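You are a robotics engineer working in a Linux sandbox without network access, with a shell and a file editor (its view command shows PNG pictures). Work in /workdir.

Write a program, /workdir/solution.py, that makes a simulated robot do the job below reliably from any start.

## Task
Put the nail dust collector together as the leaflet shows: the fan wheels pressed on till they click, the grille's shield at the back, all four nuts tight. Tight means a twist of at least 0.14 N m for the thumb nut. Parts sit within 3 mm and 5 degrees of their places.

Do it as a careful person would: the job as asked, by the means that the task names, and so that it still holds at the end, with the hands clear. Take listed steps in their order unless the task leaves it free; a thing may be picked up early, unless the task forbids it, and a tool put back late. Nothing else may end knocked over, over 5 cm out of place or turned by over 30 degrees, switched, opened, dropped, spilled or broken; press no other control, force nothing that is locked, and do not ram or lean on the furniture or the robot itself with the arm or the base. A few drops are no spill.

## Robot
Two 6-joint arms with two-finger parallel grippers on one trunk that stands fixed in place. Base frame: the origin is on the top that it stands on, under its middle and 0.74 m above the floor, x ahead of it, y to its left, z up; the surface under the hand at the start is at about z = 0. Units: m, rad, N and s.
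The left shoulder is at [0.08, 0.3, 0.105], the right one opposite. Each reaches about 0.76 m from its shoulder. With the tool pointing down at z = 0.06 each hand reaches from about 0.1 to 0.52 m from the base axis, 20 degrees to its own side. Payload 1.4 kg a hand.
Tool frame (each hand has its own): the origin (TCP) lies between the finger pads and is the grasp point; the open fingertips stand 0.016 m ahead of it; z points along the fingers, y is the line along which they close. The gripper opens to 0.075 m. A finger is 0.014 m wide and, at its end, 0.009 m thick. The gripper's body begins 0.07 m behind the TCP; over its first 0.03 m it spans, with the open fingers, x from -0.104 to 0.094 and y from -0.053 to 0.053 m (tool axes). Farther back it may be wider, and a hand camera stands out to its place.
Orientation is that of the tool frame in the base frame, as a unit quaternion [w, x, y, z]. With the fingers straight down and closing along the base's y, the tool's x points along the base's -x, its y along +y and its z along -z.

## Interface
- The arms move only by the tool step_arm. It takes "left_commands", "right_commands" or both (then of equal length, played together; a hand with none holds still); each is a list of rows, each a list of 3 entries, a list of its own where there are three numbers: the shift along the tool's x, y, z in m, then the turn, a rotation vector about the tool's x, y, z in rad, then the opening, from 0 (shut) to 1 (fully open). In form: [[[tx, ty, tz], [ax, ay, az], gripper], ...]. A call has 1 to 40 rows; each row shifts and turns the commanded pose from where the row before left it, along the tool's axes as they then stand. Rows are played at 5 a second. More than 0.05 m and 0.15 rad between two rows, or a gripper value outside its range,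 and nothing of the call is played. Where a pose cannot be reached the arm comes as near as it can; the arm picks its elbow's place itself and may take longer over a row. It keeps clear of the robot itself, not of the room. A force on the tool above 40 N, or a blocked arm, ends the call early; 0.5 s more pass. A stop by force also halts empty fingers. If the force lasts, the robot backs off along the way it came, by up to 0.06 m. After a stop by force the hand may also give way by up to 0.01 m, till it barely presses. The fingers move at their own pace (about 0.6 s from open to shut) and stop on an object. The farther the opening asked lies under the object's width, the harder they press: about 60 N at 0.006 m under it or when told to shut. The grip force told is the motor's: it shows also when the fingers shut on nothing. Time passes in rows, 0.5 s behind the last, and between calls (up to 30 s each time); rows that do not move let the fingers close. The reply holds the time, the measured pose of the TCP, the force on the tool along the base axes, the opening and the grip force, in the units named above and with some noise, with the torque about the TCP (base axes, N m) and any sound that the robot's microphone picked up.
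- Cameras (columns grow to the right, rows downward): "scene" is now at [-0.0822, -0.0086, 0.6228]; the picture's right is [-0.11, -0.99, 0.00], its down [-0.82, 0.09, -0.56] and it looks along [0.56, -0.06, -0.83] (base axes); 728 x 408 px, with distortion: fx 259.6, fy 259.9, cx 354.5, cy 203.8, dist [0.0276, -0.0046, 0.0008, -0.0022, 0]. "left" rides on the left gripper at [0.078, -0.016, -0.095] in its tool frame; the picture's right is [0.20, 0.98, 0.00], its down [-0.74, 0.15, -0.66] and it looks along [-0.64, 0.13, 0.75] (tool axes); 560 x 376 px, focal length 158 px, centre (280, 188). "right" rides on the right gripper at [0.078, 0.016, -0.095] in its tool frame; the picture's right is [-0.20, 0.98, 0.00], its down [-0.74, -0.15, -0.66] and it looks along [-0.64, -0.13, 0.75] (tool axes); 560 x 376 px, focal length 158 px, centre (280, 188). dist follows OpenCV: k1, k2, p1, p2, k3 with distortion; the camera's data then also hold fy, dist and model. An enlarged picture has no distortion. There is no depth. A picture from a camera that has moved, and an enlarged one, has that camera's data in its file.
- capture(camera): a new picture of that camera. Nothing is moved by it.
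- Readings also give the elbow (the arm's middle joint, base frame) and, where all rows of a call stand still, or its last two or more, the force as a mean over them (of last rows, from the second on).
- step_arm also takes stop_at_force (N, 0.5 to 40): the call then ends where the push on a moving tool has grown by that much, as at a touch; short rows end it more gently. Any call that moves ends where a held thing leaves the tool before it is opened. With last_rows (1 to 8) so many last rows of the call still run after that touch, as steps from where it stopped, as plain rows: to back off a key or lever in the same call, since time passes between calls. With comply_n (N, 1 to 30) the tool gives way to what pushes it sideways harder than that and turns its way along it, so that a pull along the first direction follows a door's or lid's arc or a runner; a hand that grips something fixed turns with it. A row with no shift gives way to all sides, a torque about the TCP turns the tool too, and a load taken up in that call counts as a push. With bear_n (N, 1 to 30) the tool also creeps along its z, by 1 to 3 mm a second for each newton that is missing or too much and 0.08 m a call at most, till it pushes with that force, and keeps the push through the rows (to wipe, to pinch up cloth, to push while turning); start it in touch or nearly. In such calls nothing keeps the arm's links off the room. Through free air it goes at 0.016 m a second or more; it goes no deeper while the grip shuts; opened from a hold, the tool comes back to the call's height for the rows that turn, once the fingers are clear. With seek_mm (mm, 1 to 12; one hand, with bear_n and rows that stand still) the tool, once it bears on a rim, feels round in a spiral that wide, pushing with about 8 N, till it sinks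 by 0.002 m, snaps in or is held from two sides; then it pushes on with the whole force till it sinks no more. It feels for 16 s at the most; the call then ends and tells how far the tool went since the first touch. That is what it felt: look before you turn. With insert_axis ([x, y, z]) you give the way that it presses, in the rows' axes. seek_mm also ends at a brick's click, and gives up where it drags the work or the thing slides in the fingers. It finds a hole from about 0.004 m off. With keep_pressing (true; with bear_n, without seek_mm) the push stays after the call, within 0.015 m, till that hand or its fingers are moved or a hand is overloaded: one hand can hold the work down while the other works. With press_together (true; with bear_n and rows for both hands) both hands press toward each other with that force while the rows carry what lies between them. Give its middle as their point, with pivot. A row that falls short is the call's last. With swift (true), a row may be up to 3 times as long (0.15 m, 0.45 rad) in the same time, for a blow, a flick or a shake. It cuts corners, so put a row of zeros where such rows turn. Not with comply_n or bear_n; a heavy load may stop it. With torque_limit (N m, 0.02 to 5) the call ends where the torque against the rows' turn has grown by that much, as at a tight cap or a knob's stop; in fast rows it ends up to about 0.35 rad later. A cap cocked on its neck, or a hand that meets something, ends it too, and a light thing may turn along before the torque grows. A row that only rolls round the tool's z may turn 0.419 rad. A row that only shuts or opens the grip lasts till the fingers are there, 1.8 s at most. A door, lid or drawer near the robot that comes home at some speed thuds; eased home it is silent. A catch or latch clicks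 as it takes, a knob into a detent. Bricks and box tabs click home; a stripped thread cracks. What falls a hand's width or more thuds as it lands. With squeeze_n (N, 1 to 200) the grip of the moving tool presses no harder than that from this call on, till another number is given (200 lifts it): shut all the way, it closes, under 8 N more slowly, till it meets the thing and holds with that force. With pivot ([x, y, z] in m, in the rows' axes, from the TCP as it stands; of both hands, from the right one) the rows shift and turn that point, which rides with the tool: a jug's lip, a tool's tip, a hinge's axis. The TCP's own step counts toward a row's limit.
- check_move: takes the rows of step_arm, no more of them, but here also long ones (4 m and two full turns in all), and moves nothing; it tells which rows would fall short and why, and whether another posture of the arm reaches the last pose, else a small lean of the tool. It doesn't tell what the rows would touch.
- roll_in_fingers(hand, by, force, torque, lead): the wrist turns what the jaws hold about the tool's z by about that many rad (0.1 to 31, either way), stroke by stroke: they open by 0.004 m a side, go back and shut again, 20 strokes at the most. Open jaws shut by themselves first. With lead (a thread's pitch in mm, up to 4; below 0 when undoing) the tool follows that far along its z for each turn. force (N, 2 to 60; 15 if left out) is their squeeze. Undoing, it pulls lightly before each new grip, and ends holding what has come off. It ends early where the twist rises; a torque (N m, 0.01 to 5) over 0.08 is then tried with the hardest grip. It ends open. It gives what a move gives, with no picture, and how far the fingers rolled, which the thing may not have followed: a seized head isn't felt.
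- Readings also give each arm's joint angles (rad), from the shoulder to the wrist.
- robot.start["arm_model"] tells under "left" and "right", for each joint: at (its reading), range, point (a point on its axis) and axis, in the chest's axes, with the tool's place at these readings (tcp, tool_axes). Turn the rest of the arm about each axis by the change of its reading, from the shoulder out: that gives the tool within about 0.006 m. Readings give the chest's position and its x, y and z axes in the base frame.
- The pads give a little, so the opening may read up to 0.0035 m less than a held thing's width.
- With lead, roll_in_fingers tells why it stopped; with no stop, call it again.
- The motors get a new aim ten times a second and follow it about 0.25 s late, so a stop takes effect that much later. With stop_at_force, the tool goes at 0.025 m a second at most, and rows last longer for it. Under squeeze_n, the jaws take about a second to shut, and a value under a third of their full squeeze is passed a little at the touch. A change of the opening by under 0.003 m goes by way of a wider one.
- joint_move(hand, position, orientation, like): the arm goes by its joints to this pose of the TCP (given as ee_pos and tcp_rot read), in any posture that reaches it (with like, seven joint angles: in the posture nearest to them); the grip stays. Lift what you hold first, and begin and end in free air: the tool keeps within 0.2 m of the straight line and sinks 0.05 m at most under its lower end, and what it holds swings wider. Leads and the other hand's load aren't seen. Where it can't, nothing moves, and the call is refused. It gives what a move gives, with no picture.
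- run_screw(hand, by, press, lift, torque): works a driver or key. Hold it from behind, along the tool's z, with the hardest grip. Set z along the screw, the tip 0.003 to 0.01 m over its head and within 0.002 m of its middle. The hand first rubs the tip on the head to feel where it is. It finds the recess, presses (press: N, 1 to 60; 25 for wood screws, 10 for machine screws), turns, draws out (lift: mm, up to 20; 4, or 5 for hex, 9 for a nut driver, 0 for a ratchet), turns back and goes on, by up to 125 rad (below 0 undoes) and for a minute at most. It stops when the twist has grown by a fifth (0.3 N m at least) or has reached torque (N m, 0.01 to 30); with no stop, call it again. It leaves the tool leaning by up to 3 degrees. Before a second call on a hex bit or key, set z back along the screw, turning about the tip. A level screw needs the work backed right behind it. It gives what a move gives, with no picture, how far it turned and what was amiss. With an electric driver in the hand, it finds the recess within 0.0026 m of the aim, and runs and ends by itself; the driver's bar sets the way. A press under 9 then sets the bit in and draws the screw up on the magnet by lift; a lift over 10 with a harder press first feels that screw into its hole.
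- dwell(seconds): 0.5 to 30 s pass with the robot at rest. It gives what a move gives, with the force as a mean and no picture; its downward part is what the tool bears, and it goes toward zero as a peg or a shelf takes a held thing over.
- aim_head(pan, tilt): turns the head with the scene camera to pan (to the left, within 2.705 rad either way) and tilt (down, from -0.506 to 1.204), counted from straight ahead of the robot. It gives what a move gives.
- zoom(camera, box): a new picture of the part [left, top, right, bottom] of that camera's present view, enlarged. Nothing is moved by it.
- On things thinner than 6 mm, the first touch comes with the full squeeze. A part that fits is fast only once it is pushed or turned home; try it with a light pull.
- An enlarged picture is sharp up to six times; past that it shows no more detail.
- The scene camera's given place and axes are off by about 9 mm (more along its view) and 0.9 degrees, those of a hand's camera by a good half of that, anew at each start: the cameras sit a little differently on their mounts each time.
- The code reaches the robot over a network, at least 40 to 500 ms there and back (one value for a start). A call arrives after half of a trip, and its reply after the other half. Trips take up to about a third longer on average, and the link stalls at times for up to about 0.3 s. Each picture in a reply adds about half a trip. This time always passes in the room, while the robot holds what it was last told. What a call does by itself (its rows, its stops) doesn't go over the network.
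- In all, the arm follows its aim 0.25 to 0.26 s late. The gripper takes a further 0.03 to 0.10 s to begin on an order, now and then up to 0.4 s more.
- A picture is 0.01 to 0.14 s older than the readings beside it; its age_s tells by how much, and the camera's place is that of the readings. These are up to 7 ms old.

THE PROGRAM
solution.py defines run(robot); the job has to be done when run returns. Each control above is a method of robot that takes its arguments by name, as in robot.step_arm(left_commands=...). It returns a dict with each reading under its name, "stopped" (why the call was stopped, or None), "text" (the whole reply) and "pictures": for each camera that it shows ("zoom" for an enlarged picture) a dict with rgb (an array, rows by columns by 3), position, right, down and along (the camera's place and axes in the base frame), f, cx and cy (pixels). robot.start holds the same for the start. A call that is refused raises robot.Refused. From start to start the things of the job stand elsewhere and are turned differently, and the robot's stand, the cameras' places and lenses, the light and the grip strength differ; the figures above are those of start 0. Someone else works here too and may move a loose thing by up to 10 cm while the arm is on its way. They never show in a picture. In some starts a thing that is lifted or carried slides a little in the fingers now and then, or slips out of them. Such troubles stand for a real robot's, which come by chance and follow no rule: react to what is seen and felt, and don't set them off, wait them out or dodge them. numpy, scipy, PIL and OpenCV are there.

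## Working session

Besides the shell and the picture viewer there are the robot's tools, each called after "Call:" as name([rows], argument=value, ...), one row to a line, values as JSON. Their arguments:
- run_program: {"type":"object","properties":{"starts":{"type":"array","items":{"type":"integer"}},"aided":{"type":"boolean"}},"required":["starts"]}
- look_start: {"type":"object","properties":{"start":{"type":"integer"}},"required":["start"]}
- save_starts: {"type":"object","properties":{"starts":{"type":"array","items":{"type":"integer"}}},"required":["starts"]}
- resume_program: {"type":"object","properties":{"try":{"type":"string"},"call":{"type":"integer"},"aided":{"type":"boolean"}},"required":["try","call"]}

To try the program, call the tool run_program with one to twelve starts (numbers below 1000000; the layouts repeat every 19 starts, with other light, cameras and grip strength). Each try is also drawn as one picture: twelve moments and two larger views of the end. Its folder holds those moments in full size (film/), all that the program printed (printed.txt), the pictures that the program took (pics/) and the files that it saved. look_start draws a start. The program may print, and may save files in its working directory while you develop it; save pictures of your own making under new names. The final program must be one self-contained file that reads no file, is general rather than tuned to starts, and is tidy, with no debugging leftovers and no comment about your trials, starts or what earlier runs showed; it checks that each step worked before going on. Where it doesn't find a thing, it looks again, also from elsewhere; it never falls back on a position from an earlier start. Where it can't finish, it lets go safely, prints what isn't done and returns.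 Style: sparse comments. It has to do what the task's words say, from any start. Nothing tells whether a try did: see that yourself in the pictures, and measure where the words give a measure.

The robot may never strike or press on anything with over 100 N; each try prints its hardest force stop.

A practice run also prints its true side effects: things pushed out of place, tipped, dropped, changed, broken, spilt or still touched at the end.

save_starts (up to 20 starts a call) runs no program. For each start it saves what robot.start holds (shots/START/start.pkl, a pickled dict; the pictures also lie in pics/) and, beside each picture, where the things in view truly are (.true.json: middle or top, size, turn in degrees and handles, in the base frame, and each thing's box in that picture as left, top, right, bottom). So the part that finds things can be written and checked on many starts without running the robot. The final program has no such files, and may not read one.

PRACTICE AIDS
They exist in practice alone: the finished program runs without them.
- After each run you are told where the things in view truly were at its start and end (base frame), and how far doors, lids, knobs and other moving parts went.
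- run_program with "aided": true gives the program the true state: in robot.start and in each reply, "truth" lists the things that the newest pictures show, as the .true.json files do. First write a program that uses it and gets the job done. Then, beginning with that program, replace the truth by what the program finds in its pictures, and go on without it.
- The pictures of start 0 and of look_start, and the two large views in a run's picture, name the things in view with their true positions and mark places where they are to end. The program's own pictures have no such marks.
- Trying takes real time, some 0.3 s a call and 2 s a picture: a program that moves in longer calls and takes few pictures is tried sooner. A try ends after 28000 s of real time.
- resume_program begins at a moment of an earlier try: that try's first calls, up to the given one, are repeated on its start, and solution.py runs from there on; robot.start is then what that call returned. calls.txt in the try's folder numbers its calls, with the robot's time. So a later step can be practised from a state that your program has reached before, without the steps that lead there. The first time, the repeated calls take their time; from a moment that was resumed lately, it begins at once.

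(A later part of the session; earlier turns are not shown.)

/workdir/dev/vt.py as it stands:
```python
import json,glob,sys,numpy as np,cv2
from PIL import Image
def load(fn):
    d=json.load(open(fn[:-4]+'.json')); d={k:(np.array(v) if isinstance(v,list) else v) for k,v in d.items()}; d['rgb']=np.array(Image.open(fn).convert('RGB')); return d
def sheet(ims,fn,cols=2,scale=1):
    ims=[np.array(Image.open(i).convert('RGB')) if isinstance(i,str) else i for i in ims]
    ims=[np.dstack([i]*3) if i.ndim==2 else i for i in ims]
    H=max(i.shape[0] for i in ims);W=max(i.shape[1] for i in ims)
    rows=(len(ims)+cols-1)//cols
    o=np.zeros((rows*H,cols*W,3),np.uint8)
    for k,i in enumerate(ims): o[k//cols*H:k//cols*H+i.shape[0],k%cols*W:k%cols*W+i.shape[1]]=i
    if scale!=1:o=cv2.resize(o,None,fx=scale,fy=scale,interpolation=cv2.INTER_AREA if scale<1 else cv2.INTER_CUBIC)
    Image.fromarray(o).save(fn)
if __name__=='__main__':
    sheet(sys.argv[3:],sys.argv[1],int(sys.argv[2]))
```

```bash
cd /workdir; cat src/s8_plan.py; cat dev/x1.py dev/lib.py dev/log.py dev/lay.py
```

```text
# ---------------------------------------------------------------- grasps and places

TIP = .016
# Width between the pads, the point that they take (y, z), and the ways they may close.
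HOLDS = {
    'case': (10.4, (-18.6, 52), (0, 180)),
    'motor': (32, (0, 15.5), range(0, 360, 15)),
    'wheel': (23.3, (0, 13), range(0, 360, 15)),
    'guard': (5.2, (0, 12), (90, 270)),
    'filter': (6.2, (0, 15.5), (90, 270)),
    'grille': (3.2, (51.4, 12), (0, 180)),
    'nut': (21.5, (0, 9), range(0, 360, 15)),
    'rest': (44, (0, 20), (0, 180)),
}
# Places in the case, and how far above its place a part first meets the case.
SEATS = {
    'motor': ([(x, y, 7.7) for x, y in WELLS], 8.7),
    'wheel': ([(x, y, 28) for x, y in WELLS], 7.7),
    'guard': ([(0, 29.5, 41.4)], 23.4),
    'filter': ([(-44, 29.5, 44.2), (44, 29.5, 44.2)], 20.6),
    'grille': ([(0, 29.5, 64.8)], 16.2),
    'nut': ([(x, y, 67.8) for x, y in STUDS], 13.2),
    'rest': ([(0, -57, 42)], 5),
}


def width_of(kind):
    return HOLDS[kind][0] * MM


def turns_of(kind):
    """The turns about its upright axis that leave a part looking the same."""
    if SHAPES[kind].round:
        return [flat(0, 0, a * DEG) for a in range(0, 360, 15)]
    return [np.eye(4)] if kind in ('case', 'grille') else [np.eye(4), flat(0, 0, np.pi)]


def hold(kind, yaw, tilt):
    """The tool's pose in the part's frame."""
    y, z = np.array(HOLDS[kind][1]) * MM
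    return flat(0, y, yaw, z) @ pose(R=DOWN @ rot([0, tilt, 0])) @ pose([0, 0, .005 - TIP])


def strain(q):
    """Grows as the joints near their limits."""
    room = np.minimum(q - Q_LOW, Q_HIGH - q) / [.3, .3, .5, .15, .3, .3]
    return (np.maximum(1 - room, 0) ** 2).sum() * 2 + .15 * abs(q[5])


class Room:
    """Judges tool poses against the things that stand around."""

    def __init__(self, things, fixed, gap, margin=.004):
        self.tight, self.wide = Relief(things, fixed, margin), Relief(things, fixed, margin + .008)
        self.hand = hand_points(gap)
        self.sightline = np.linspace([0, 0, TIP], CAMERA[:3, 3], 12)

    def cost(self, T):
        q = ik(T)
        if q is None:
            return np.inf
        P = arm_points(q, self.hand)[0]
        P[:, 2] -= .08 * np.maximum(np.linalg.norm(P - T[:3, 3], axis=1) - .04, 0)
        if self.tight.clearance(P) < 0:
            return np.inf
        return strain(q) + (self.wide.clearance(P) < 0) + 2 * (self.tight.clearance(move(T, self.sightline)) < 0)


def ranked_holds(kind, T, room, most=40):
    """Feasible holds as (cost, tool pose in the part's frame), the cheapest first."""
    options = []
    for tilt in sorted(range(-most, most + 1, 8), key=abs):
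        if options and min(o[0] for o in options) < abs(tilt) / 8 - 2:
            break
        holds = [hold(kind, yaw * DEG, tilt * DEG) for yaw in HOLDS[kind][2]]
        options += [(cost + abs(tilt) / 8, G) for G in holds for cost in [room.cost(T @ G)] if cost < np.inf]
    return sorted(options, key=lambda o: o[0])


def best_turn(kind, place, G, room):
    """The cost and pose of the easiest way to set a part, held by G, at a place."""
    return min([(room.cost(place @ turn @ G), place @ turn) for turn in turns_of(kind)], key=lambda o: o[0])


def above(q, height):
    T = fk(q)
    higher = ik(raised(T, height))
    return q - SHOULDER * height / reach_of(T) if higher is None else higher


def lookouts(target, relief, distance, seed=0):
    """Postures from which the hand camera sees a point, as (cost, posture)."""
    random, hand, found = np.random.default_rng(seed), hand_points(OPEN), []
    facing = rot([0, 0, np.arctan2(*(target[:2] - FOOT)[::-1])])
    for side, lean, roll, u, v, far in random.uniform([-.7, -1.35, -1.9, -1, -.8, .85], [.7, .2, 1.9, 1, -.3, 1.25], (2500, 6)):
        R = facing @ rot([side, lean, 0]) @ DOWN @ rot([0, 0, roll])
        ray = CAMERA[:3, :3] @ unit([u, v, 1])
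        slant = np.arccos(-R[2] @ ray)
        q = ik(pose(target - R @ (ray * far * distance + CAMERA[:3, 3]), R)) if slant < 1.05 else None
        if q is None or relief.clearance(arm_points(q, hand)[0]) < .035:
            continue
        hidden = relief.clearance(target - np.outer(np.linspace(.25, 1, 10), R @ ray * distance)) < 0
        found.append((2 * slant ** 2 + u * u + 8 * (v + .5) ** 2 + 3 * hidden + strain(q) / 3, q))
        if len(found) == 70:
            break
    return found


def footprint(shape, T, margin=0.):
    if shape.round:
        a = np.linspace(0, 2 * np.pi, 12, endpoint=False)
        ring = np.c_[np.cos(a), np.sin(a)] * (shape.half + margin)
    else:
        ring = np.array([[1, 1], [1, -1], [-1, -1], [-1, 1]]) * (shape.half + margin)
    return move(T, np.c_[ring, np.zeros(len(ring))])[:, :2].astype(np.float32)


def overlap(a, b):
    return cv2.intersectConvexConvex(a / MM, b / MM)[0]


def inside(hull, points):
    return all(cv2.pointPolygonTest(hull, (float(x), float(y)), False) >= 0 for x, y in points)


def case_places(case, others, fixed, table):
    """Places for the case with every stud in easy reach, and the parts in the way of each; the best first."""
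    options = []
    prints = [footprint(t.shape, t.T) for t in others]
    blocked = Relief([], fixed, .03)
    for reach in (.27, .29, .31, .33, .35):
        for bearing in np.arange(0, 56, 5) * DEG:
            for flip in (0, np.pi):
                for skewed in (0, -12, 12, -24, 24):
                    T = flat(*polar(reach, bearing), bearing + np.pi / 2 + flip + skewed * DEG)
                    far = max(reach_of(T @ pose([x * MM, y * MM, 0])) for x, y in STUDS)
                    if far > .37 or not inside(table, footprint(case.shape, T)) or blocked.at(move(T, case.shape.sole)).any():
                        continue
                    area = footprint(case.shape, T, .022)
                    clash = [t for t, p in zip(others, prints) if overlap(area, p) > 0]
                    cost = (sum({'nut': 1, 'motor': 1, 'wheel': 1.3}.get(t.kind, 20) for t in clash) + abs(skewed) / 30 + abs(reach - .33) * 15
                            + abs(wrap(yaw_of(T) - yaw_of(case.T))) + (flip > 0))
                    options.append((cost, T, clash))
    return sorted(options, key=lambda o: o[0])


def free_places(thing, others, fixed, table, keep_off=()):
    """Clear places on the table for a part as (cost, pose), the best first."""
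    taken = (Relief(others, fixed).map > 0).astype(np.uint8)
    outside = np.ones_like(taken)
    cv2.fillConvexPoly(outside, Relief.cell(table)[:, ::-1].astype(np.int32), 0)
    for area in keep_off:
        cv2.fillConvexPoly(taken, Relief.cell(area)[:, ::-1].astype(np.int32), 1)
    space = cv2.distanceTransform(1 - taken, cv2.DIST_L2, 3) * Relief.CELL
    space = np.minimum(space, cv2.distanceTransform(1 - outside, cv2.DIST_L2, 3) * Relief.CELL + .01) * (1 - outside)
    options = []
    for yaw in [0] if thing.shape.round else np.arange(0, 360, 20) * DEG:
        sole = thing.shape.sole[:, :2] @ rot([0, 0, yaw])[:2, :2].T
        for reach in np.arange(.19, .47, .02):
            for bearing in np.arange(-25, 112, 1.1 / reach) * DEG:
                xy = polar(reach, bearing)
                room = space[tuple(Relief.cell(sole + xy).T)].min()
                if room > .012:
                    options.append((.05 / min(room, .04) + 4 * np.linalg.norm(xy - thing.T[:2, 3])
                                    + 25 * max(abs(reach - .32) - .06, 0), xy, yaw))
    return [(cost, flat(*xy, yaw)) for cost, xy, yaw in sorted(options, key=lambda o: o[0])[:400]]


def plan_drag(thing, others, fixed, table):
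    """The shift that best brings a far part to where it can be gripped."""
    relief = Relief(others, fixed, .008)
    room = Room(others, fixed, width_of(thing.kind) + .025, .008)
    sole = move(thing.T, thing.shape.sole)
    options = []
    for turn in np.arange(-80, 81, 10) * DEG:
        way = -rot([0, 0, bearing_of(thing.T) + turn])[0] * [1, -1, 0]
        bumps = 0
        for length in np.arange(.02, .33, .02):
            T = pose(way * length) @ thing.T
            heights = relief.at(sole + way * length)
            if heights.max() > .045 or not inside(table, [T[:2, 3]]):
                break
            bumps += np.mean(heights > 0)
            holds = ranked_holds(thing.kind, T, room, 32) if reach_of(T) < .62 else []
            cost = holds[0][0] if holds else 8 + 40 * max(reach_of(T) - .45, 0)
            options.append((cost + 10 * length + 60 * bumps + 3 * (bumps > 0), way * length))
            if cost < 1:
                break
    return min(options, key=lambda o: o[0]) if options else (np.inf, None)

np.set_printoptions(precision=1,suppress=True,linewidth=200)
PARK=np.array([0,-.35,.85,.3,1.57,0])
class X:
    def __init__(s,robot):
        s.robot=robot;s.arm=Arm(robot);s.fixed=robot_relief();s.things=[];s.held=None
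    def relief(s,margin,skip=()): return Relief([t for t in s.things if t not in skip and t is not s.held],s.fixed,margin)
    def hand(s):
        P=hand_points(max(s.arm.gap,s.arm.opening))
        return P if s.held is None else np.vstack([P,move(s.grip,s.held.shape.sole)])
    def travel(s,goal,pace=.03):
        path=plan_travel(s.arm.target,goal,s.hand(),s.relief(.012))
        r=s.arm.follow(list(path),pace)
        if r: print('STOP',r)
    def survey(s):
        s.arm.follow([PARK]);s.robot.aim_head(pan=-.55,tilt=.85)
        for t in s.robot.capture(camera='scene')['truth']:
            k=t['name'].split()[-1]
            if k in SHAPES: s.things.append(Thing(k,flat(*t['centre'][:2],t['yaw']*DEG)))
            if k=='leaflet':
                T=flat(*t['centre'][:2],t['yaw']*DEG);w,d=np.array(t['size'][:2])/2
                for y in np.linspace(-d,d,30):
                    P=Relief.cell(move(T,[(-w,y,0),(w,y,0),(w,d,0),(-w,d,0)]))[:,::-1].astype(np.int32);m=np.zeros_like(s.fixed);cv2.fillConvexPoly(m,P,float(min(.27,.02+(y+d)*1.7)));s.fixed=np.maximum(s.fixed,m)
        s.case=s.all('case')[0]
    def all(s,k): return sorted([t for t in s.things if t.kind==k],key=lambda t:reach_of(t.T))
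    def calibrate(s,count):
        c=s.cal;c.new_stand(s.case.T);rng=np.random.default_rng(0);relief=s.relief(.03);hand=hand_points(OPEN);qs=[]
        target=move(s.case.T,[0,.01,.04]);b=bearing_of(s.case.T)
        while len(qs)<60:
            R=rot([0,0,b])@rot([rng.uniform(-.7,.7),-rng.uniform(0,1.1),0])@DOWN@rot([0,0,rng.uniform(-1.7,1.7)])
            d=CAMERA[:3,:3]@unit([rng.uniform(-.35,.35),rng.uniform(-.55,-.35),1])
            q=ik(pose(target-R@(d*rng.uniform(.18,.27)+CAMERA[:3,3]),R))
            if q is not None and relief.clearance(arm_points(q,hand)[0])>.04 and (R@d)[2]<-.65: qs.append(q)
        for i in range(count):
            q=qs.pop(int(np.argmax([c.gain(q)-.15*np.abs(q-s.arm.q).sum() for q in qs])))
            s.travel(q+RUN_UP);s.arm.follow([q],.01);print(round(c.add(s.arm.look()),2),end=' ');s.case.T=c.stands[-1]
        print('off',c.x[:6]/DEG,c.x[6:9]/MM,c.x[9:]/DEG)
    def sight(s,t,span=.012):
        v=s.arm.look(t.corners(),span+.005);C=inv(v.T);T=C@t.T
        T,q,H=locate(v,t.shape,T,[span,span,.002,.01,.01,.001 if t.shape.round else .02],min(40,span*v.f/T[2,3]),[(o.shape,C@o.T) for o in s.things if o is not t and apart(o.T,t.T)<.2])
        T=v.T@T;print('sight',t.kind,round(q,2),untwist(inv(t.T)@T)/np.repeat([MM,DEG],3))
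        if q>.35:t.T=levelled(T)
    def line(s,T,pace=.01,**k):
        A=fk(s.arm.target);d=untwist(inv(A)@T);n=int(np.linalg.norm(d[:3])/.01)+1
        r=s.arm.follow([ik(A@twist(d*(i+1)/n),.2) for i in range(n)],pace,**k)
        if r: print('STOP',r)
    def show(s,name):
        r=s.arm.reply;print(name,'t',r['clock'],'tcp',s.arm.tool[:3,3]/MM,'lag',(s.arm.tool-fk(s.arm.target))[:3,3]/MM,'F',np.array(r.get('right_mean force',r['right_wrist_force'])),'gap',round(s.arm.gap/MM,1),r['right_grip_force'],[l for l in r['text'].split('\n') if not l.startswith(('left_','right','chest','head','clock'))])
    def truth(s):
        s.travel(PARK)
        for t in s.robot.capture(camera='scene')['truth']:
            if t['name'].split()[-1] in('case','rest','filter','guard'):print(t['name'].split()[-1],t['centre'],t['yaw'],t['tilt'],end='; ')
import glob,pickle,sys,time,json
for _f in sorted(glob.glob('/workdir/src/s[1-9]*.py')): exec(compile(open(_f).read(),_f,'exec'))
from vt import load,sheet
np.set_printoptions(precision=2,suppress=True,linewidth=200)
def draw(view,shape,T,k=1,img=None,colour=(255,0,0),others=()):
    if img is None:
        img=cv2.resize(view.rgb,None,fx=k,fy=k,interpolation=cv2.INTER_CUBIC)
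        m=cv2.resize(view.mask,None,fx=k,fy=k,interpolation=cv2.INTER_NEAREST);img[(m>0)&(cv2.erode(m,np.ones((3,3)))==0)]=(0,255,255)
    P,u,n=view.visible(shape,T,others,gap=5)
    for p in (u+.5)*k-.5: cv2.circle(img,tuple(np.rint(p*16).astype(int)),10,colour,-1,cv2.LINE_AA,4)
    return img
import pickle as _pickle, time as _time
class Logged:
    def __init__(s, robot):
        s._r = robot; s.start = robot.start; s.Refused = robot.Refused; s.log = [('start', {}, s._strip(robot.start), 0)]; s.note = None
    def _strip(s, r):
        o = dict(r); o['pictures'] = {k: {a: b for a, b in p.items() if a != 'rgb'} for k, p in r['pictures'].items()}; return o
    def __getattr__(s, n):
        f = getattr(s._r, n)
        def g(**k):
            t = _time.time(); r = f(**k); s.log.append((n, k, s._strip(r), _time.time() - t, s.note)); return r
        return g
    def save(s):
        _pickle.dump(s.log, open('log.pkl', 'wb'))
_run = run
def run(robot):
    L = Logged(robot); t = _time.time()
    try: _run(L)
    finally:
        L.save(); print('real', round(_time.time() - t), 'cpu', round(_time.process_time()), 'calls', len(L.log))
import json,glob,numpy as np,cv2
def layout(s):
    th=[]
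    for f in glob.glob(f'shots/{s}/pics/*.true.json'):
        for t in json.load(open(f))['things']:
            if not any(np.allclose(t['centre'],u['centre']) and t['name']==u['name'] for u in th): th.append(t)
    return th
COL={'case':(120,120,120),'motor':(200,160,0),'wheel':(0,80,255),'nut':(0,0,0),'guard':(60,60,90),'filter':(0,170,90),'grille':(210,110,70),'rest':(255,120,180),'leaflet':(200,200,200)}
def canvas():
    return np.full((340,380,3),255,np.uint8)
def px(p): return (int((p[0]+.1)*400*16),int((.15-p[1])*380*16*400/380))
def drawlay(th,title):
    im=canvas()
    for r in (.2,.3,.42,.5,.7): cv2.circle(im,px((.06,-.3)),int(r*400*16),(230,230,230) if r!=.42 else (255,190,190),1,cv2.LINE_AA,4)
    cv2.line(im,px((0.2,.203)),px((1,-.597)),(0,0,0),1,cv2.LINE_AA,4);cv2.circle(im,px((.06,-.3)),16*20,(0,0,0),1,cv2.LINE_AA,4);cv2.circle(im,px((0,0)),16*12,(0,0,0),1,cv2.LINE_AA,4)
    for t in th:
        k=t['name'].split()[-1];c=COL.get(k,(220,220,160));a=np.radians(t['yaw']);R=np.array([[np.cos(a),-np.sin(a)],[np.sin(a),np.cos(a)]]);ce=np.array(t['centre'][:2]);s=np.array(t['size'][:2])/2
        if k in('motor','wheel','nut'): cv2.circle(im,px(ce),int(s[0]*400*16),c,-1,cv2.LINE_AA,4);continue
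        cv2.polylines(im,[np.array([px(ce+R@(s*d)) for d in ((1,1),(1,-1),(-1,-1),(-1,1))])],True,c,2,cv2.LINE_AA,4)
        if k=='case':
            for x in(-.098,.098):
                for y in(-.0065,.0655):cv2.circle(im,px(ce+R@[x,y]),32,(255,0,0),-1,cv2.LINE_AA,4)
        if k=='grille':cv2.line(im,px(ce+R@[-.045,.045]),px(ce+R@[.045,.045]),c,3,cv2.LINE_AA,4)
        if k in('guard','filter'):cv2.line(im,px(ce+R@[0,-.025]),px(ce+R@[0,.025]),c,2,cv2.LINE_AA,4)
    cv2.putText(im,title,(330,25),0,.7,(0,0,0),2);cv2.rectangle(im,(0,0),(379,339),(0,0,0));return im
if __name__=='__main__':
    from vt import sheet
    sheet([drawlay(layout(s),str(s)) for s in range(19)],'view/a.png',5)
```

```bash
cd /workdir; python3 dev/lay.py; cp view/a.png view/layouts.png; cat dev/t.py dev/t3.py dev/vt.py | head -120; ls runs; cat shots/0/pics/*scene*.true.json | head -c 3000
```

```text
from lib import *
from lay import *
def world(s):
    th=layout(s);things=[Thing(t['name'].split()[-1],flat(*t['centre'][:2],t['yaw']*DEG)) for t in th if t['name'].split()[-1] in SHAPES]
    fixed=robot_relief()
    for t in th:
        if t['name'].endswith('leaflet'):
            T=flat(*t['centre'][:2],t['yaw']*DEG);w,d=np.array(t['size'][:2])/2
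            for y in np.linspace(-d,d,30):
                P=Relief.cell(move(T,[(-w,y,0),(w,y,0),(w,d,0),(-w,d,0)]))[:,::-1].astype(np.int32);m=np.zeros_like(fixed);cv2.fillConvexPoly(m,P,float(min(.27,.02+(y+d)*1.7)));fixed=np.maximum(fixed,m)
    table=cv2.convexHull(np.vstack([footprint(t.shape,t.T,.005) for t in things]+[np.float32([[-.03,.03],[-.03,-.3]])]))[:,0]
    return th,things,fixed,table
if __name__=='__main__':
  ims=[]
  for s in range(19):
    th,things,fixed,table=world(s);t0=time.time()
    case=[t for t in things if t.kind=='case'][0];others=[t for t in things if t is not case]
    room=Room(others,fixed,.03);H=ranked_holds(case,room,range(-40,41,8));ok=None
    for cost,T,clash in case_places(case,others,fixed,table):
        r2=Room([t for t in others if t not in clash],fixed,.03)
        if any(r2.cost(T@G,.04)<np.inf for c,G in H): ok=1;break
    out=[s,ok,len(H),round(cost,1),round(reach_of(T),2),round(bearing_of(T)/DEG),[t.kind for t in clash]]
    im=drawlay(th,str(s));cv2.polylines(im,[np.array([px(p) for p in footprint(case.shape,T)])],True,(255,0,0),1,cv2.LINE_AA,4)
    for t in clash:
        o=[u for u in things if u is not t];H=ranked_holds(t,Room(o,fixed,width_of(t.kind)+.02),range(-32,33,8));P=free_places(t,o,fixed,table,[footprint(case.shape,T,.03)])
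        if not H or not P: out.append(f'NO {t.kind} {len(H)} {len(P)}');continue
        cv2.line(im,px(t.T[:2,3]),px(P[0][1][:2,3]),(255,0,255),1,cv2.LINE_AA,4);t.T=P[0][1]
    case.T=T
    for t in list(others):
        if t.kind in('motor','wheel'):
            o=[u for u in things if u is not t];H=ranked_holds(t,Room(o,fixed,width_of(t.kind)+.02),range(-32,33,8));things.remove(t)
            if not H or H[0][0]>2.5:out.append((t.kind,H and round(float(H[0][0]),1)))
    for k in('guard','filter','rest'):
      for t in sorted([t for t in things if t.kind==k],key=lambda t:reach_of(t.T)):
        o=[u for u in things if u is not t];H=ranked_holds(t,Room(o,fixed,width_of(t.kind)+.02),range(-40,41,8));P=free_places(t,o,fixed,table)
        out.append(f'{k}:{H[0][0] if H else -1:.1f}/{len(P)}');things.remove(t)
        if k=='rest':continue
        if P:cv2.polylines(im,[np.array([px(p) for p in footprint(t.shape,P[0][1])])],True,COL[k],1,cv2.LINE_AA,4)
    print(*out,round(time.time()-t0,1));ims.append(im)
  sheet(ims,'view/a.png',5)
from lib import *
from lay import *
from t import world
ims=[]
for s in range(19):
    th,things,fixed,table=world(s);t0=time.time()
    table=cv2.convexHull(np.vstack([table,np.float32([[.1,.2],[-.08,.0],[-.08,-.3]])]))[:,0]
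    case=[t for t in things if t.kind=='case'][0];others=[t for t in things if t is not case]
    room=Room(others,fixed,.03);H=ranked_holds('case',case.T,room);ok=None
    for cost,T,clash in case_places(case,others,fixed,table):
        r2=Room([t for t in others if t not in clash],fixed,.03)
        if any(r2.cost(T@G)<np.inf for c,G in H): ok=1;break
    out=[s,ok,len(H),round(cost,1),round(reach_of(T),2),round(bearing_of(T)/DEG),len(clash)]
    im=drawlay(th,str(s));cv2.polylines(im,[np.array([px(p) for p in footprint(case.shape,T)])],True,(255,0,0),1,cv2.LINE_AA,4)
    for t in sorted(clash,key=lambda t:-t.shape.half[0]):
        o=[u for u in things if u is not t];H=ranked_holds(t.kind,t.T,Room(o,fixed,width_of(t.kind)+.02));P=free_places(t,o,fixed,table,[footprint(case.shape,T,.02)])
        if not H or not P: out.append(f'NO {t.kind} {len(H)} {len(P)}');continue
        cv2.line(im,px(t.T[:2,3]),px(P[0][1][:2,3]),(255,0,255),1,cv2.LINE_AA,4);t.T=P[0][1]
    case.T=T
    for t in list(others):
        if t.kind in('motor','wheel'):
            o=[u for u in things if u is not t];H=ranked_holds(t.kind,t.T,Room(o,fixed,width_of(t.kind)+.02));things.remove(t)
            if not H or H[0][0]>2.5:out.append((t.kind,H and round(float(H[0][0]),1)))
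    for k in('guard','filter','grille','nut','rest'):
      for t in sorted([t for t in things if t.kind==k],key=lambda t:reach_of(t.T)):
        o=[u for u in things if u is not t];H=ranked_holds(t.kind,t.T,Room(o,fixed,width_of(t.kind)+.02),32)
        if not H:
            c,d=plan_drag(t,o,fixed,table);cv2.line(im,px(t.T[:2,3]),px(t.T[:2,3]+d[:2]),(0,0,0),1,cv2.LINE_AA,4);t.T=pose(d)@t.T
            cv2.polylines(im,[np.array([px(p) for p in footprint(t.shape,t.T)])],True,COL[k],1,cv2.LINE_AA,4);H=ranked_holds(t.kind,t.T,Room(o,fixed,width_of(t.kind)+.02),32);out.append(f'drag{c:.1f}')
        if k!='nut' or not H or H[0][0]>1.5:out.append(f'{k}:{H[0][0] if H else -1:.1f}')
        things.remove(t)
    print(*out,round(time.time()-t0,1));ims.append(im)
sheet(ims,'view/a.png',5)
import json,glob,sys,numpy as np,cv2
from PIL import Image
def load(fn):
    d=json.load(open(fn[:-4]+'.json')); d={k:(np.array(v) if isinstance(v,list) else v) for k,v in d.items()}; d['rgb']=np.array(Image.open(fn).convert('RGB')); return d
def sheet(ims,fn,cols=2,scale=1):
    ims=[np.array(Image.open(i).convert('RGB')) if isinstance(i,str) else i for i in ims]
    ims=[np.dstack([i]*3) if i.ndim==2 else i for i in ims]
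    H=max(i.shape[0] for i in ims);W=max(i.shape[1] for i in ims)
    rows=(len(ims)+cols-1)//cols
    o=np.zeros((rows*H,cols*W,3),np.uint8)
    for k,i in enumerate(ims): o[k//cols*H:k//cols*H+i.shape[0],k%cols*W:k%cols*W+i.shape[1]]=i
    if scale!=1:o=cv2.resize(o,None,fx=scale,fy=scale,interpolation=cv2.INTER_AREA if scale<1 else cv2.INTER_CUBIC)
    Image.fromarray(o).save(fn)
if __name__=='__main__':
    sheet(sys.argv[3:],sys.argv[1],int(sys.argv[2]))
002_start0
003_start0
004_start0
005_start0
005_start1
005_start2
006_start0
006_start7
006_start9
007_start0
007_start7
008_start7
009_start2
009_start7
010_start0
010_start7
011_start0
{"time_s": 0.0, "things": [{"name": "dust collector case", "centre": [0.462, -0.209, 0.041], "size": [0.22, 0.165, 0.081], "yaw": 126.0, "tilt": 0, "foot_top_z": [0.0, 0.081], "box": [358, 124, 447, 196]}, {"name": "fan motor", "centre": [0.199, 0.094, 0.014], "size": [0.032, 0.032, 0.028], "yaw": -146.0, "tilt": 0, "foot_top_z": [0.0, 0.028], "box": [297, 237, 311, 250]}, {"name": "pleated filter", "centre": [0.559, -0.426, 0.011], "size": [0.079, 0.084, 0.021], "yaw": 159.0, "tilt": 0, "foot_top_z": [0.0, 0.021], "box": [443, 128, 468, 148]}, {"name": "fan motor", "centre": [0.414, -0.035, 0.014], "size": [0.032, 0.032, 0.028], "yaw": -135.0, "tilt": 0, "foot_top_z": [0.0, 0.028], "box": [342, 170, 352, 181]}, {"name": "pleated filter", "centre": [0.664, -0.529, 0.011], "size": [0.079, 0.084, 0.021], "yaw": -85.0, "tilt": 0, "foot_top_z": [0.0, 0.021], "box": [464, 107, 490, 125]}, {"name": "fan guard", "centre": [0.527, -0.61, 0.011], "size": [0.17, 0.084, 0.022], "yaw": 111.0, "tilt": 0, "foot_top_z": [0.0, 0.022]}, {"name": "top grille", "centre": [0.3, -0.36, 0.014], "size": [0.22, 0.106, 0.028], "yaw": 141.0, "tilt": 0, "foot_top_z":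 [0.0, 0.028], "box": [428, 168, 489, 238]}, {"name": "wrist rest", "centre": [0.699, -0.346, 0.018], "size": [0.194, 0.047, 0.035], "yaw": -41.0, "tilt": 0, "foot_top_z": [0.0, 0.035], "box": [406, 94, 440, 130]}, {"name": "fan wheel", "centre": [0.222, -0.117, 0.008], "size": [0.073, 0.073, 0.016], "yaw": -24.0, "tilt": 0, "foot_top_z": [0.0, 0.016], "box": [370, 217, 397, 242]}, {"name": "fan wheel", "centre": [0.022, -0.155, 0.008], "size": [0.073, 0.073, 0.016], "yaw": -162.0, "tilt": 0, "foot_top_z": [0.0, 0.016], "box": [397, 290, 430, 324]}, {"name": "thumb nut", "centre": [0.325, -0.113, 0.008], "size": [0.022, 0.022, 0.016], "yaw": 148.0, "tilt": 0, "foot_top_z": [0.0, 0.017], "box": [372, 193, 380, 202]}, {"name": "thumb nut", "centre": [0.347, -0.068, 0.008], "size": [0.022, 0.022, 0.016], "yaw": 141.0, "tilt": 0, "foot_top_z": [0.0, 0.017], "box": [356, 189, 364, 197]}, {"name": "thumb nut", "centre": [0.302, -0.003, 0.008], "size": [0.022, 0.022, 0.016], "yaw": -36.0, "tilt": 0, "foot_top_z": [0.0, 0.017], "box": [335, 203, 343, 212]}, {"name": "thumb nut", "centre": [0.202, -0.018, 0.008], "size": [0.022, 0.022, 0.016], "yaw": -24.0, "tilt": 0, "foot_top_z": [0.0, 0.017], "box": [342, 234, 351, 244]}, {"name": "bamboo tray", "centre": [0.252, 0.426, 0.015], "size": [0.3, 0.36, 0.03], "yaw": 45.0, "tilt": 0, "foot_top_z": [0.0, 0.03], "box": [64, 164, 265, 336]}, {"name": "dust collector leaflet", "centre": [0.198, -0.566, 0.133], "size": [0.42, 0.193, 0.265], "yaw": 130.0, "tilt": 0, "foot_top_z": [0.0, 0.265], "box": [505, 118, 692, 310]}]}
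```

View /workdir/start0/pics/000_scene.png

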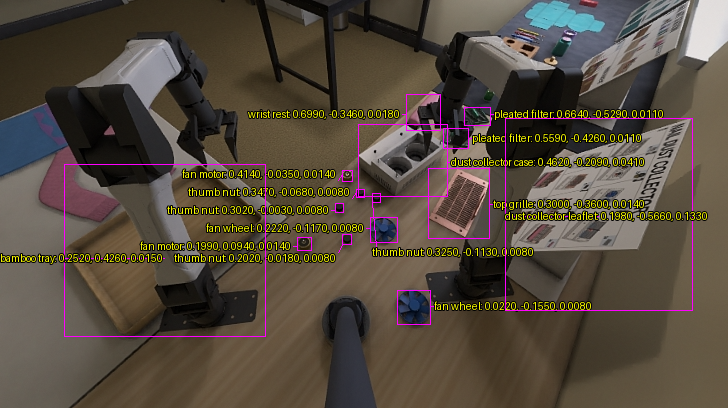

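View /workdir/view/layouts.png

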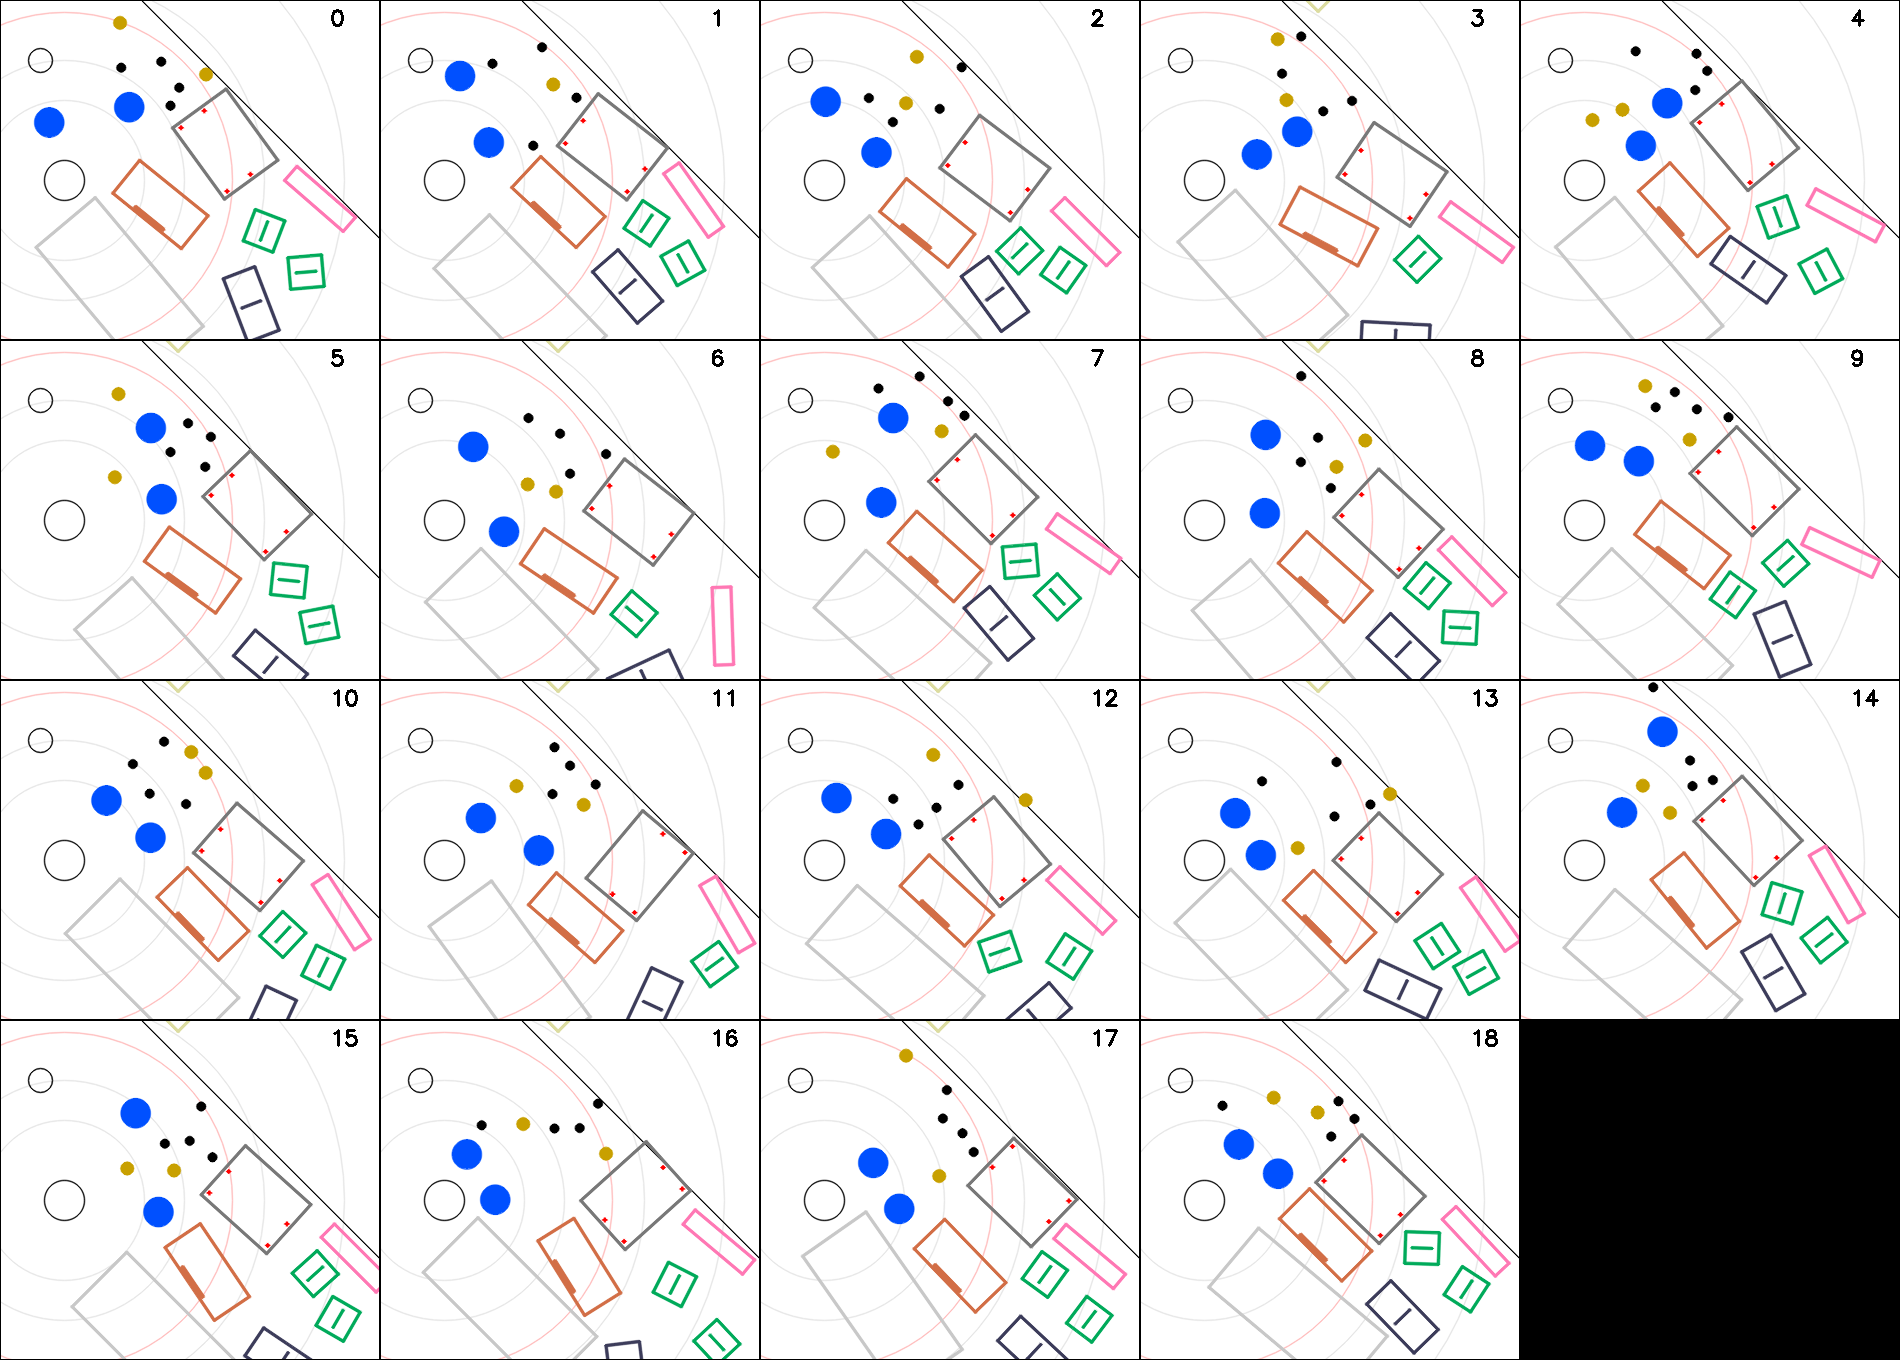

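```bash
cd /workdir; time python3 dev/t3.py; cat dev/e7.py; cat runs/011_start0/printed.txt | head -40
```

```text
0 1 8 4.6 0.31 35 4 guard:6.5 drag0.6 filter:0.2 drag2.4 filter:0.4 grille:0.0 drag2.1 rest:0.1 5.6
1 1 4 3.4 0.33 40 3 guard:3.0 filter:2.1 drag2.4 filter:0.4 grille:0.1 nut:2.3 drag1.9 rest:0.1 4.5
2 1 4 2.9 0.35 20 2 guard:1.8 filter:2.7 drag1.9 filter:0.3 grille:0.0 drag2.5 rest:0.3 4.0
3 1 4 4.2 0.27 55 3 drag5.7 guard:4.7 filter:6.0 grille:0.0 drag2.7 rest:0.1 3.9
4 1 7 3.8 0.33 25 3 guard:0.2 filter:2.0 drag2.1 filter:0.1 grille:0.0 drag2.4 rest:0.2 4.4
5 1 3 4.5 0.33 55 4 ('motor', 5.4) drag12.0 guard:2.4 filter:4.0 drag3.4 filter:0.2 grille:0.0 4.2
6 1 3 4.2 0.31 50 3 drag9.2 guard:5.0 filter:3.0 grille:0.0 nut:2.1 drag3.2 rest:0.2 3.8
7 1 4 3.0 0.31 35 2 guard:1.7 filter:2.0 drag2.1 filter:0.3 grille:0.0 drag2.3 rest:0.1 4.6
8 1 4 3.7 0.31 50 3 drag6.2 guard:5.4 drag1.5 filter:0.3 drag3.0 filter:0.2 grille:0.0 drag2.5 rest:0.1 5.9
9 1 5 3.6 0.35 25 3 drag5.0 guard:4.8 filter:0.2 filter:2.9 grille:0.0 drag2.2 rest:0.0 4.8
10 1 4 4.1 0.33 55 4 drag5.8 guard:5.0 drag1.8 filter:0.4 drag3.4 filter:0.8 grille:0.0 nut:2.2 drag2.7 rest:0.1 6.0
11 1 4 5.8 0.31 55 4 drag4.0 guard:3.0 drag3.4 filter:0.4 grille:0.0 drag2.9 rest:0.1 5.2
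12 1 4 1.6 0.35 55 1 ('motor', 2.7) drag5.2 guard:4.6 filter:2.1 drag2.0 filter:0.2 grille:0.0 nut:2.3 drag2.3 rest:0.1 4.6
13 1 3 2.0 0.33 45 2 drag12.5 guard:-1.0 drag2.3 filter:0.5 drag3.4 filter:0.2 grille:0.0 nut:2.1 drag3.0 rest:0.2 5.7
14 1 4 4.5 0.35 30 4 guard:5.5 drag0.6 filter:0.4 drag2.1 filter:0.3 grille:0.0 drag2.1 rest:0.3 5.1
15 1 3 2.7 0.31 55 2 drag14.7 guard:-1.0 drag2.4 filter:0.4 drag3.5 filter:0.7 grille:0.1 drag3.2 rest:0.2 4.8
16 1 3 3.3 0.33 55 2 drag13.5 guard:-1.0 drag1.7 filter:0.3 drag4.4 filter:1.2 grille:1.1 nut:3.3 drag2.7 rest:0.1 5.5
17 1 3 3.8 0.29 55 2 drag13.5 guard:-1.0 drag1.9 filter:0.5 drag3.2 filter:0.2 grille:0.0 drag2.5 rest:0.1 5.9
18 1 3 4.1 0.33 50 4 drag3.8 guard:2.0 filter:3.4 drag2.5 filter:0.5 grille:0.0 nut:2.1 drag2.7 rest:0.3 5.7
def drag(s,t,h,ahead,dist,press):
    b=bearing_of(t.T);e=np.array([np.cos(b),np.sin(b),0]);p=t.T[:3,3]+h*UP-ahead*e
    s.arm.opening=0
    for tilt in np.arange(20,70,5)*DEG:
        R=rot([0,0,b])@rot([0,-tilt,0])@DOWN@rot([0,0,1.5]);T=pose(p+.009*np.sin(tilt)*UP-R[:,2]*.016,R)
        if ik(raised(T,.035)) is not None and ik(T) is not None and ik(T)[2]>.6:break
    s.travel(ik(raised(T,.035)));s.show(f'over {t.kind} {tilt/DEG:.0f} {T[:3,3]/MM}')
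    s.line(raised(T,-press),.015);s.show('press')
    s.line(pose(-e*dist)@raised(T,-press),.008);s.show('drag')
    s.line(pose(-e*dist)@raised(T,.04),.015);t.T=pose(-e*dist)@t.T
def run(robot):
    s=X(robot);s.survey();s.cal=Calibration(s.arm);old=s.case.T;s.calibrate(5)
    D=flat(*FOOT,bearing_of(s.case.T)-bearing_of(old))@flat(*-FOOT)
    for t in s.things:
        if t is not s.case:t.T=D@t.T
    s.arm.opening=.03;best=None
    for yaw in (0,np.pi):
        for tilt in np.arange(-40,41,5)*DEG:
            G=s.case.T@flat(0,-.0186,yaw,.051)@pose(R=DOWN)@rot4(tilt)@pose([0,0,-.011])
            if ik(raised(G,.03)) is not None and ik(G) is not None and (best is None or abs(tilt)<best[0]):best=(abs(tilt),G)
    G=best[1];s.travel(ik(raised(G,.03)));print('tilt',best[0]/DEG,s.arm.settle(ik(G))/MM);s.show('at')
    s.arm.grip(0);s.show('shut');s.arm.read(robot.dwell(seconds=1));s.show('dwell')
    s.line(raised(G,.03));s.show('lift');s.arm.read(robot.dwell(seconds=1));s.show('dwell');s.arm.look()
    G2=pose([-.07,-.01,0])@G;s.line(raised(G2,.03));s.show('moved');s.arm.look();s.line(raised(G2,-.003));s.show('down');s.arm.grip(.03);s.show('open');s.line(raised(G2,.04));s.truth()
def rot4(t): return pose(R=rot([0,t,0]))
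0.8 0.56 0.84 0.86 0.75 off [ 0.   0.4 -0.6 -1.6  0.5  2.7] [ 4.9 -1.1 -0.5] [ 0.1 -0.3  0.4 -0. ]
tilt 0.0 0.26272808138372294
at t 50.9 tcp [ 487.7 -198.2   61.5] lag [1.8 1.5 7. ] F [-0.1  1.   2. ] gap 29.6 0.0 []
shut t 51.9 tcp [ 487.6 -197.8   60.8] lag [1.8 1.8 6.4] F [1.7 1.1 3.3] gap 9.9 59.9 []
dwell t 53.4 tcp [ 487.6 -197.8   60.8] lag [1.8 1.8 6.4] F [1.5 1.3 3.3] gap 9.9 59.8 []
lift t 54.9 tcp [ 480.9 -193.7   68.7] lag [ -6.9   4.4 -23.3] F [ 2.3  0.5 -8. ] gap 9.9 60.2 []
dwell t 56.5 tcp [ 481.6 -194.3   68.1] lag [ -6.2   3.8 -23.9] F [-2.1 -0.6 -9.1] gap 9.9 60.5 []
moved t 58.8 tcp [ 419.  -204.2   66.5] lag [  1.2   3.9 -25.5] F [ 6.7  1.5 -8.5] gap 9.9 60.2 []
down t 60.3 tcp [ 418.1 -204.5   61. ] lag [0.3 3.6 2. ] F [6.6 2.9 3.9] gap 9.9 60.0 []
open t 61.3 tcp [ 417.4 -205.4   59.8] lag [-0.4  2.7  0.8] F [5.5 2.1 3.2] gap 29.8 0.1 []
case [0.392, -0.216, 0.041] 126.0 0; filter [0.559, -0.426, 0.011] 159.0 0; filter [0.664, -0.529, 0.011] -85.0 0; guard [0.527, -0.61, 0.011] 111.0 0; rest [0.699, -0.346, 0.018] -41.0 0; real 70 cpu 5 calls 37
real	1m35.959s
user	1m35.476s
sys	0m0.508s
```

```bash
cd /workdir; ls runs/006_start0/pics runs/010_start7/pics; python3 dev/vt.py view/a.png 2 $(ls runs/010_start0/pics/*scene.png | tail -1) $(ls runs/010_start7/pics/*scene.png | tail -1) runs/006_start9/pics/00[0-9]_scene.png; cat runs/010_start7/pics/001*.json | head -c 700
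```

```text
runs/006_start0/pics:
000_left.json
000_left.png
000_right.json
000_right.png
000_scene.json
000_scene.png
005_scene.json
005_scene.png
006_zoom.json
006_zoom.png
007_zoom.json
007_zoom.png
008_zoom.json
008_zoom.png

runs/010_start7/pics:
000_left.json
000_left.png
000_right.json
000_right.png
000_scene.json
000_scene.png
004_scene.json
004_scene.png
008_right.json
008_right.png
012_right.json
012_right.png
016_right.json
016_right.png
020_right.json
020_right.png
024_right.json
024_right.png
043_scene.json
043_scene.pngcat: 'runs/010_start7/pics/001*.json': No such file or directory
```

View /workdir/view/a.png

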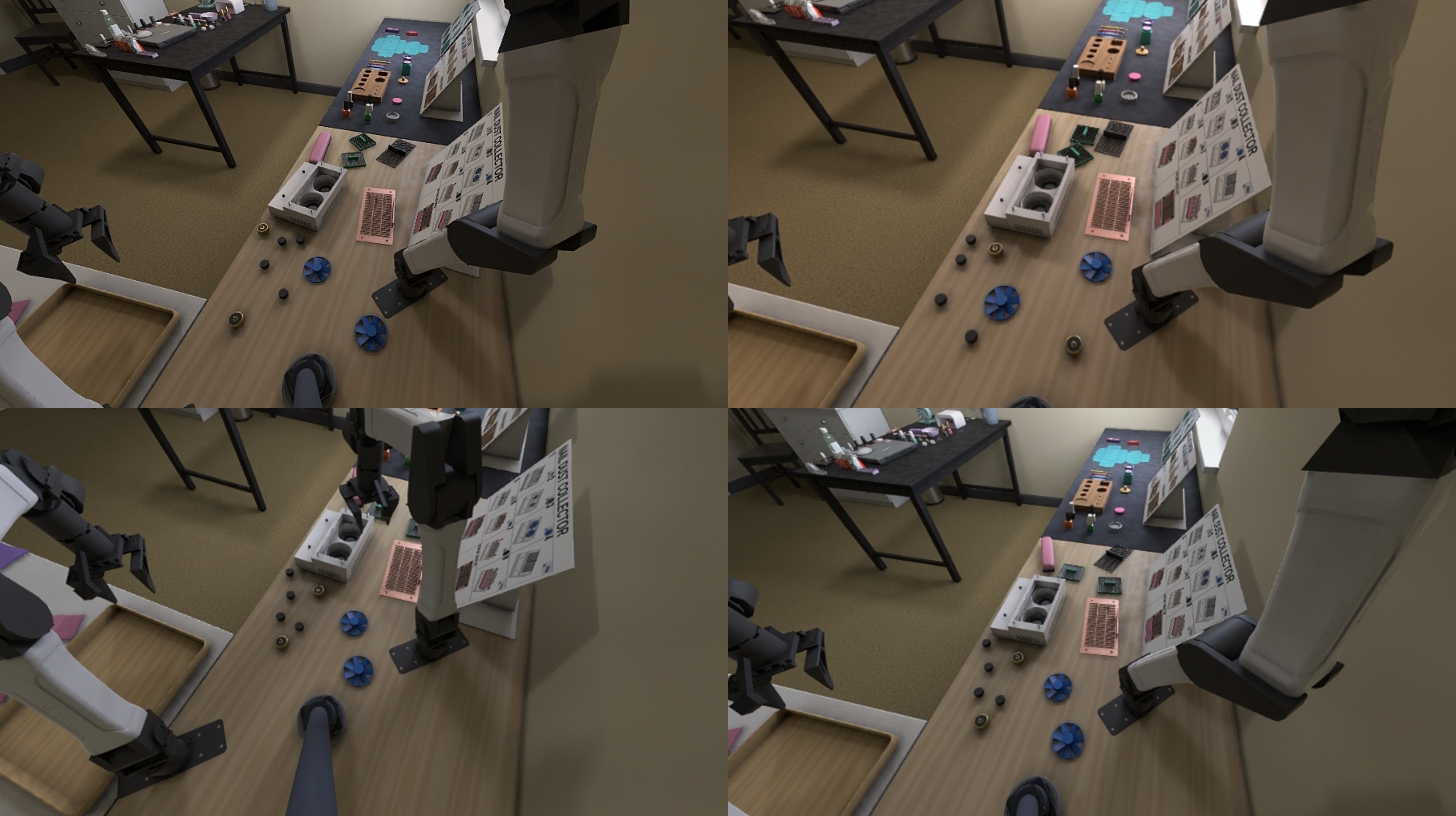

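```bash
cd /workdir; python3 -c "
import json,glob
from PIL import Image
for f in sorted(glob.glob('runs/006_start*/pics/*zoom.png'))+sorted(glob.glob('runs/008_start*/pics/*zoom.png'))[:3]:
    d=json.load(open(f[:-4]+'.json'));print(f,Image.open(f).size,{k:v for k,v in d.items() if k in('f','cx','cy','box')})
"; grep zoom runs/006_start0/calls.txt; grep -n zoom dev/e*.py | head
```

```text
runs/006_start0/pics/006_zoom.png (728, 409) {'f': 1302.4, 'cx': 599.1, 'cy': 243.0}
runs/006_start0/pics/007_zoom.png (728, 409) {'f': 1041.9, 'cx': 362.8, 'cy': 411.6}
runs/006_start0/pics/008_zoom.png (728, 409) {'f': 1300.3, 'cx': 255.8, 'cy': 142.0}
runs/006_start7/pics/006_zoom.png (728, 409) {'f': 1593.5, 'cx': 625.6, 'cy': 258.7}
runs/006_start7/pics/007_zoom.png (728, 409) {'f': 1273.4, 'cx': 362.8, 'cy': 461.1}
runs/006_start7/pics/008_zoom.png (728, 409) {'f': 1589.3, 'cx': 225.3, 'cy': 202.8}
runs/006_start9/pics/006_zoom.png (728, 409) {'f': 1286.7, 'cx': 604.6, 'cy': 239.4}
runs/006_start9/pics/007_zoom.png (728, 409) {'f': 1029.7, 'cx': 362.6, 'cy': 411.8}
runs/006_start9/pics/008_zoom.png (728, 409) {'f': 1284.6, 'cx': 260.2, 'cy': 152.0}
runs/008_start7/pics/004_zoom.png (560, 376) {'f': 316.8, 'cx': 280.0, 'cy': 96.0}
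runs/008_start7/pics/005_zoom.png (560, 376) {'f': 633.6, 'cx': 280.0, 'cy': 192.0}
runs/008_start7/pics/007_zoom.png (560, 376) {'f': 316.8, 'cx': 280.0, 'cy': 96.0}
5 8.6 s zoom
6 8.7 s zoom
7 8.8 s zoom
dev/e1.py:50:        robot.zoom(camera='right',box=box)
dev/e2.py:9:            zoomat(robot,'right',p,np.array([.198,-.566,.133])+ax*u+np.array([0,0,v])-n*v*.6,5)
dev/e2.py:13:        zoomat(robot,'right',p,t,2.6)
dev/e3.py:15:        zoomat(robot,'scene',p,(a.T@[-.02,0,-.07,1])[:3],3)
dev/e4.py:12:        zoomat(robot,'scene',p,X,k)
dev/e4.py:35:        zoomat(robot,'scene',p,(a.T@[0,0,-.05,1])[:3],3.5)
dev/e6.py:5:    zoomat(robot,'right',p,X,k);robot.note=None
dev/e6.py:13:        robot.zoom(camera='right',box=[140,140,420,328]);robot.zoom(camera='right',box=[210,140,350,234]);robot.note=None
dev/e6.py:26:        zoomat(robot,'scene',p,(a.T@[-.02,0,-.04,1])[:3],3.5)
```

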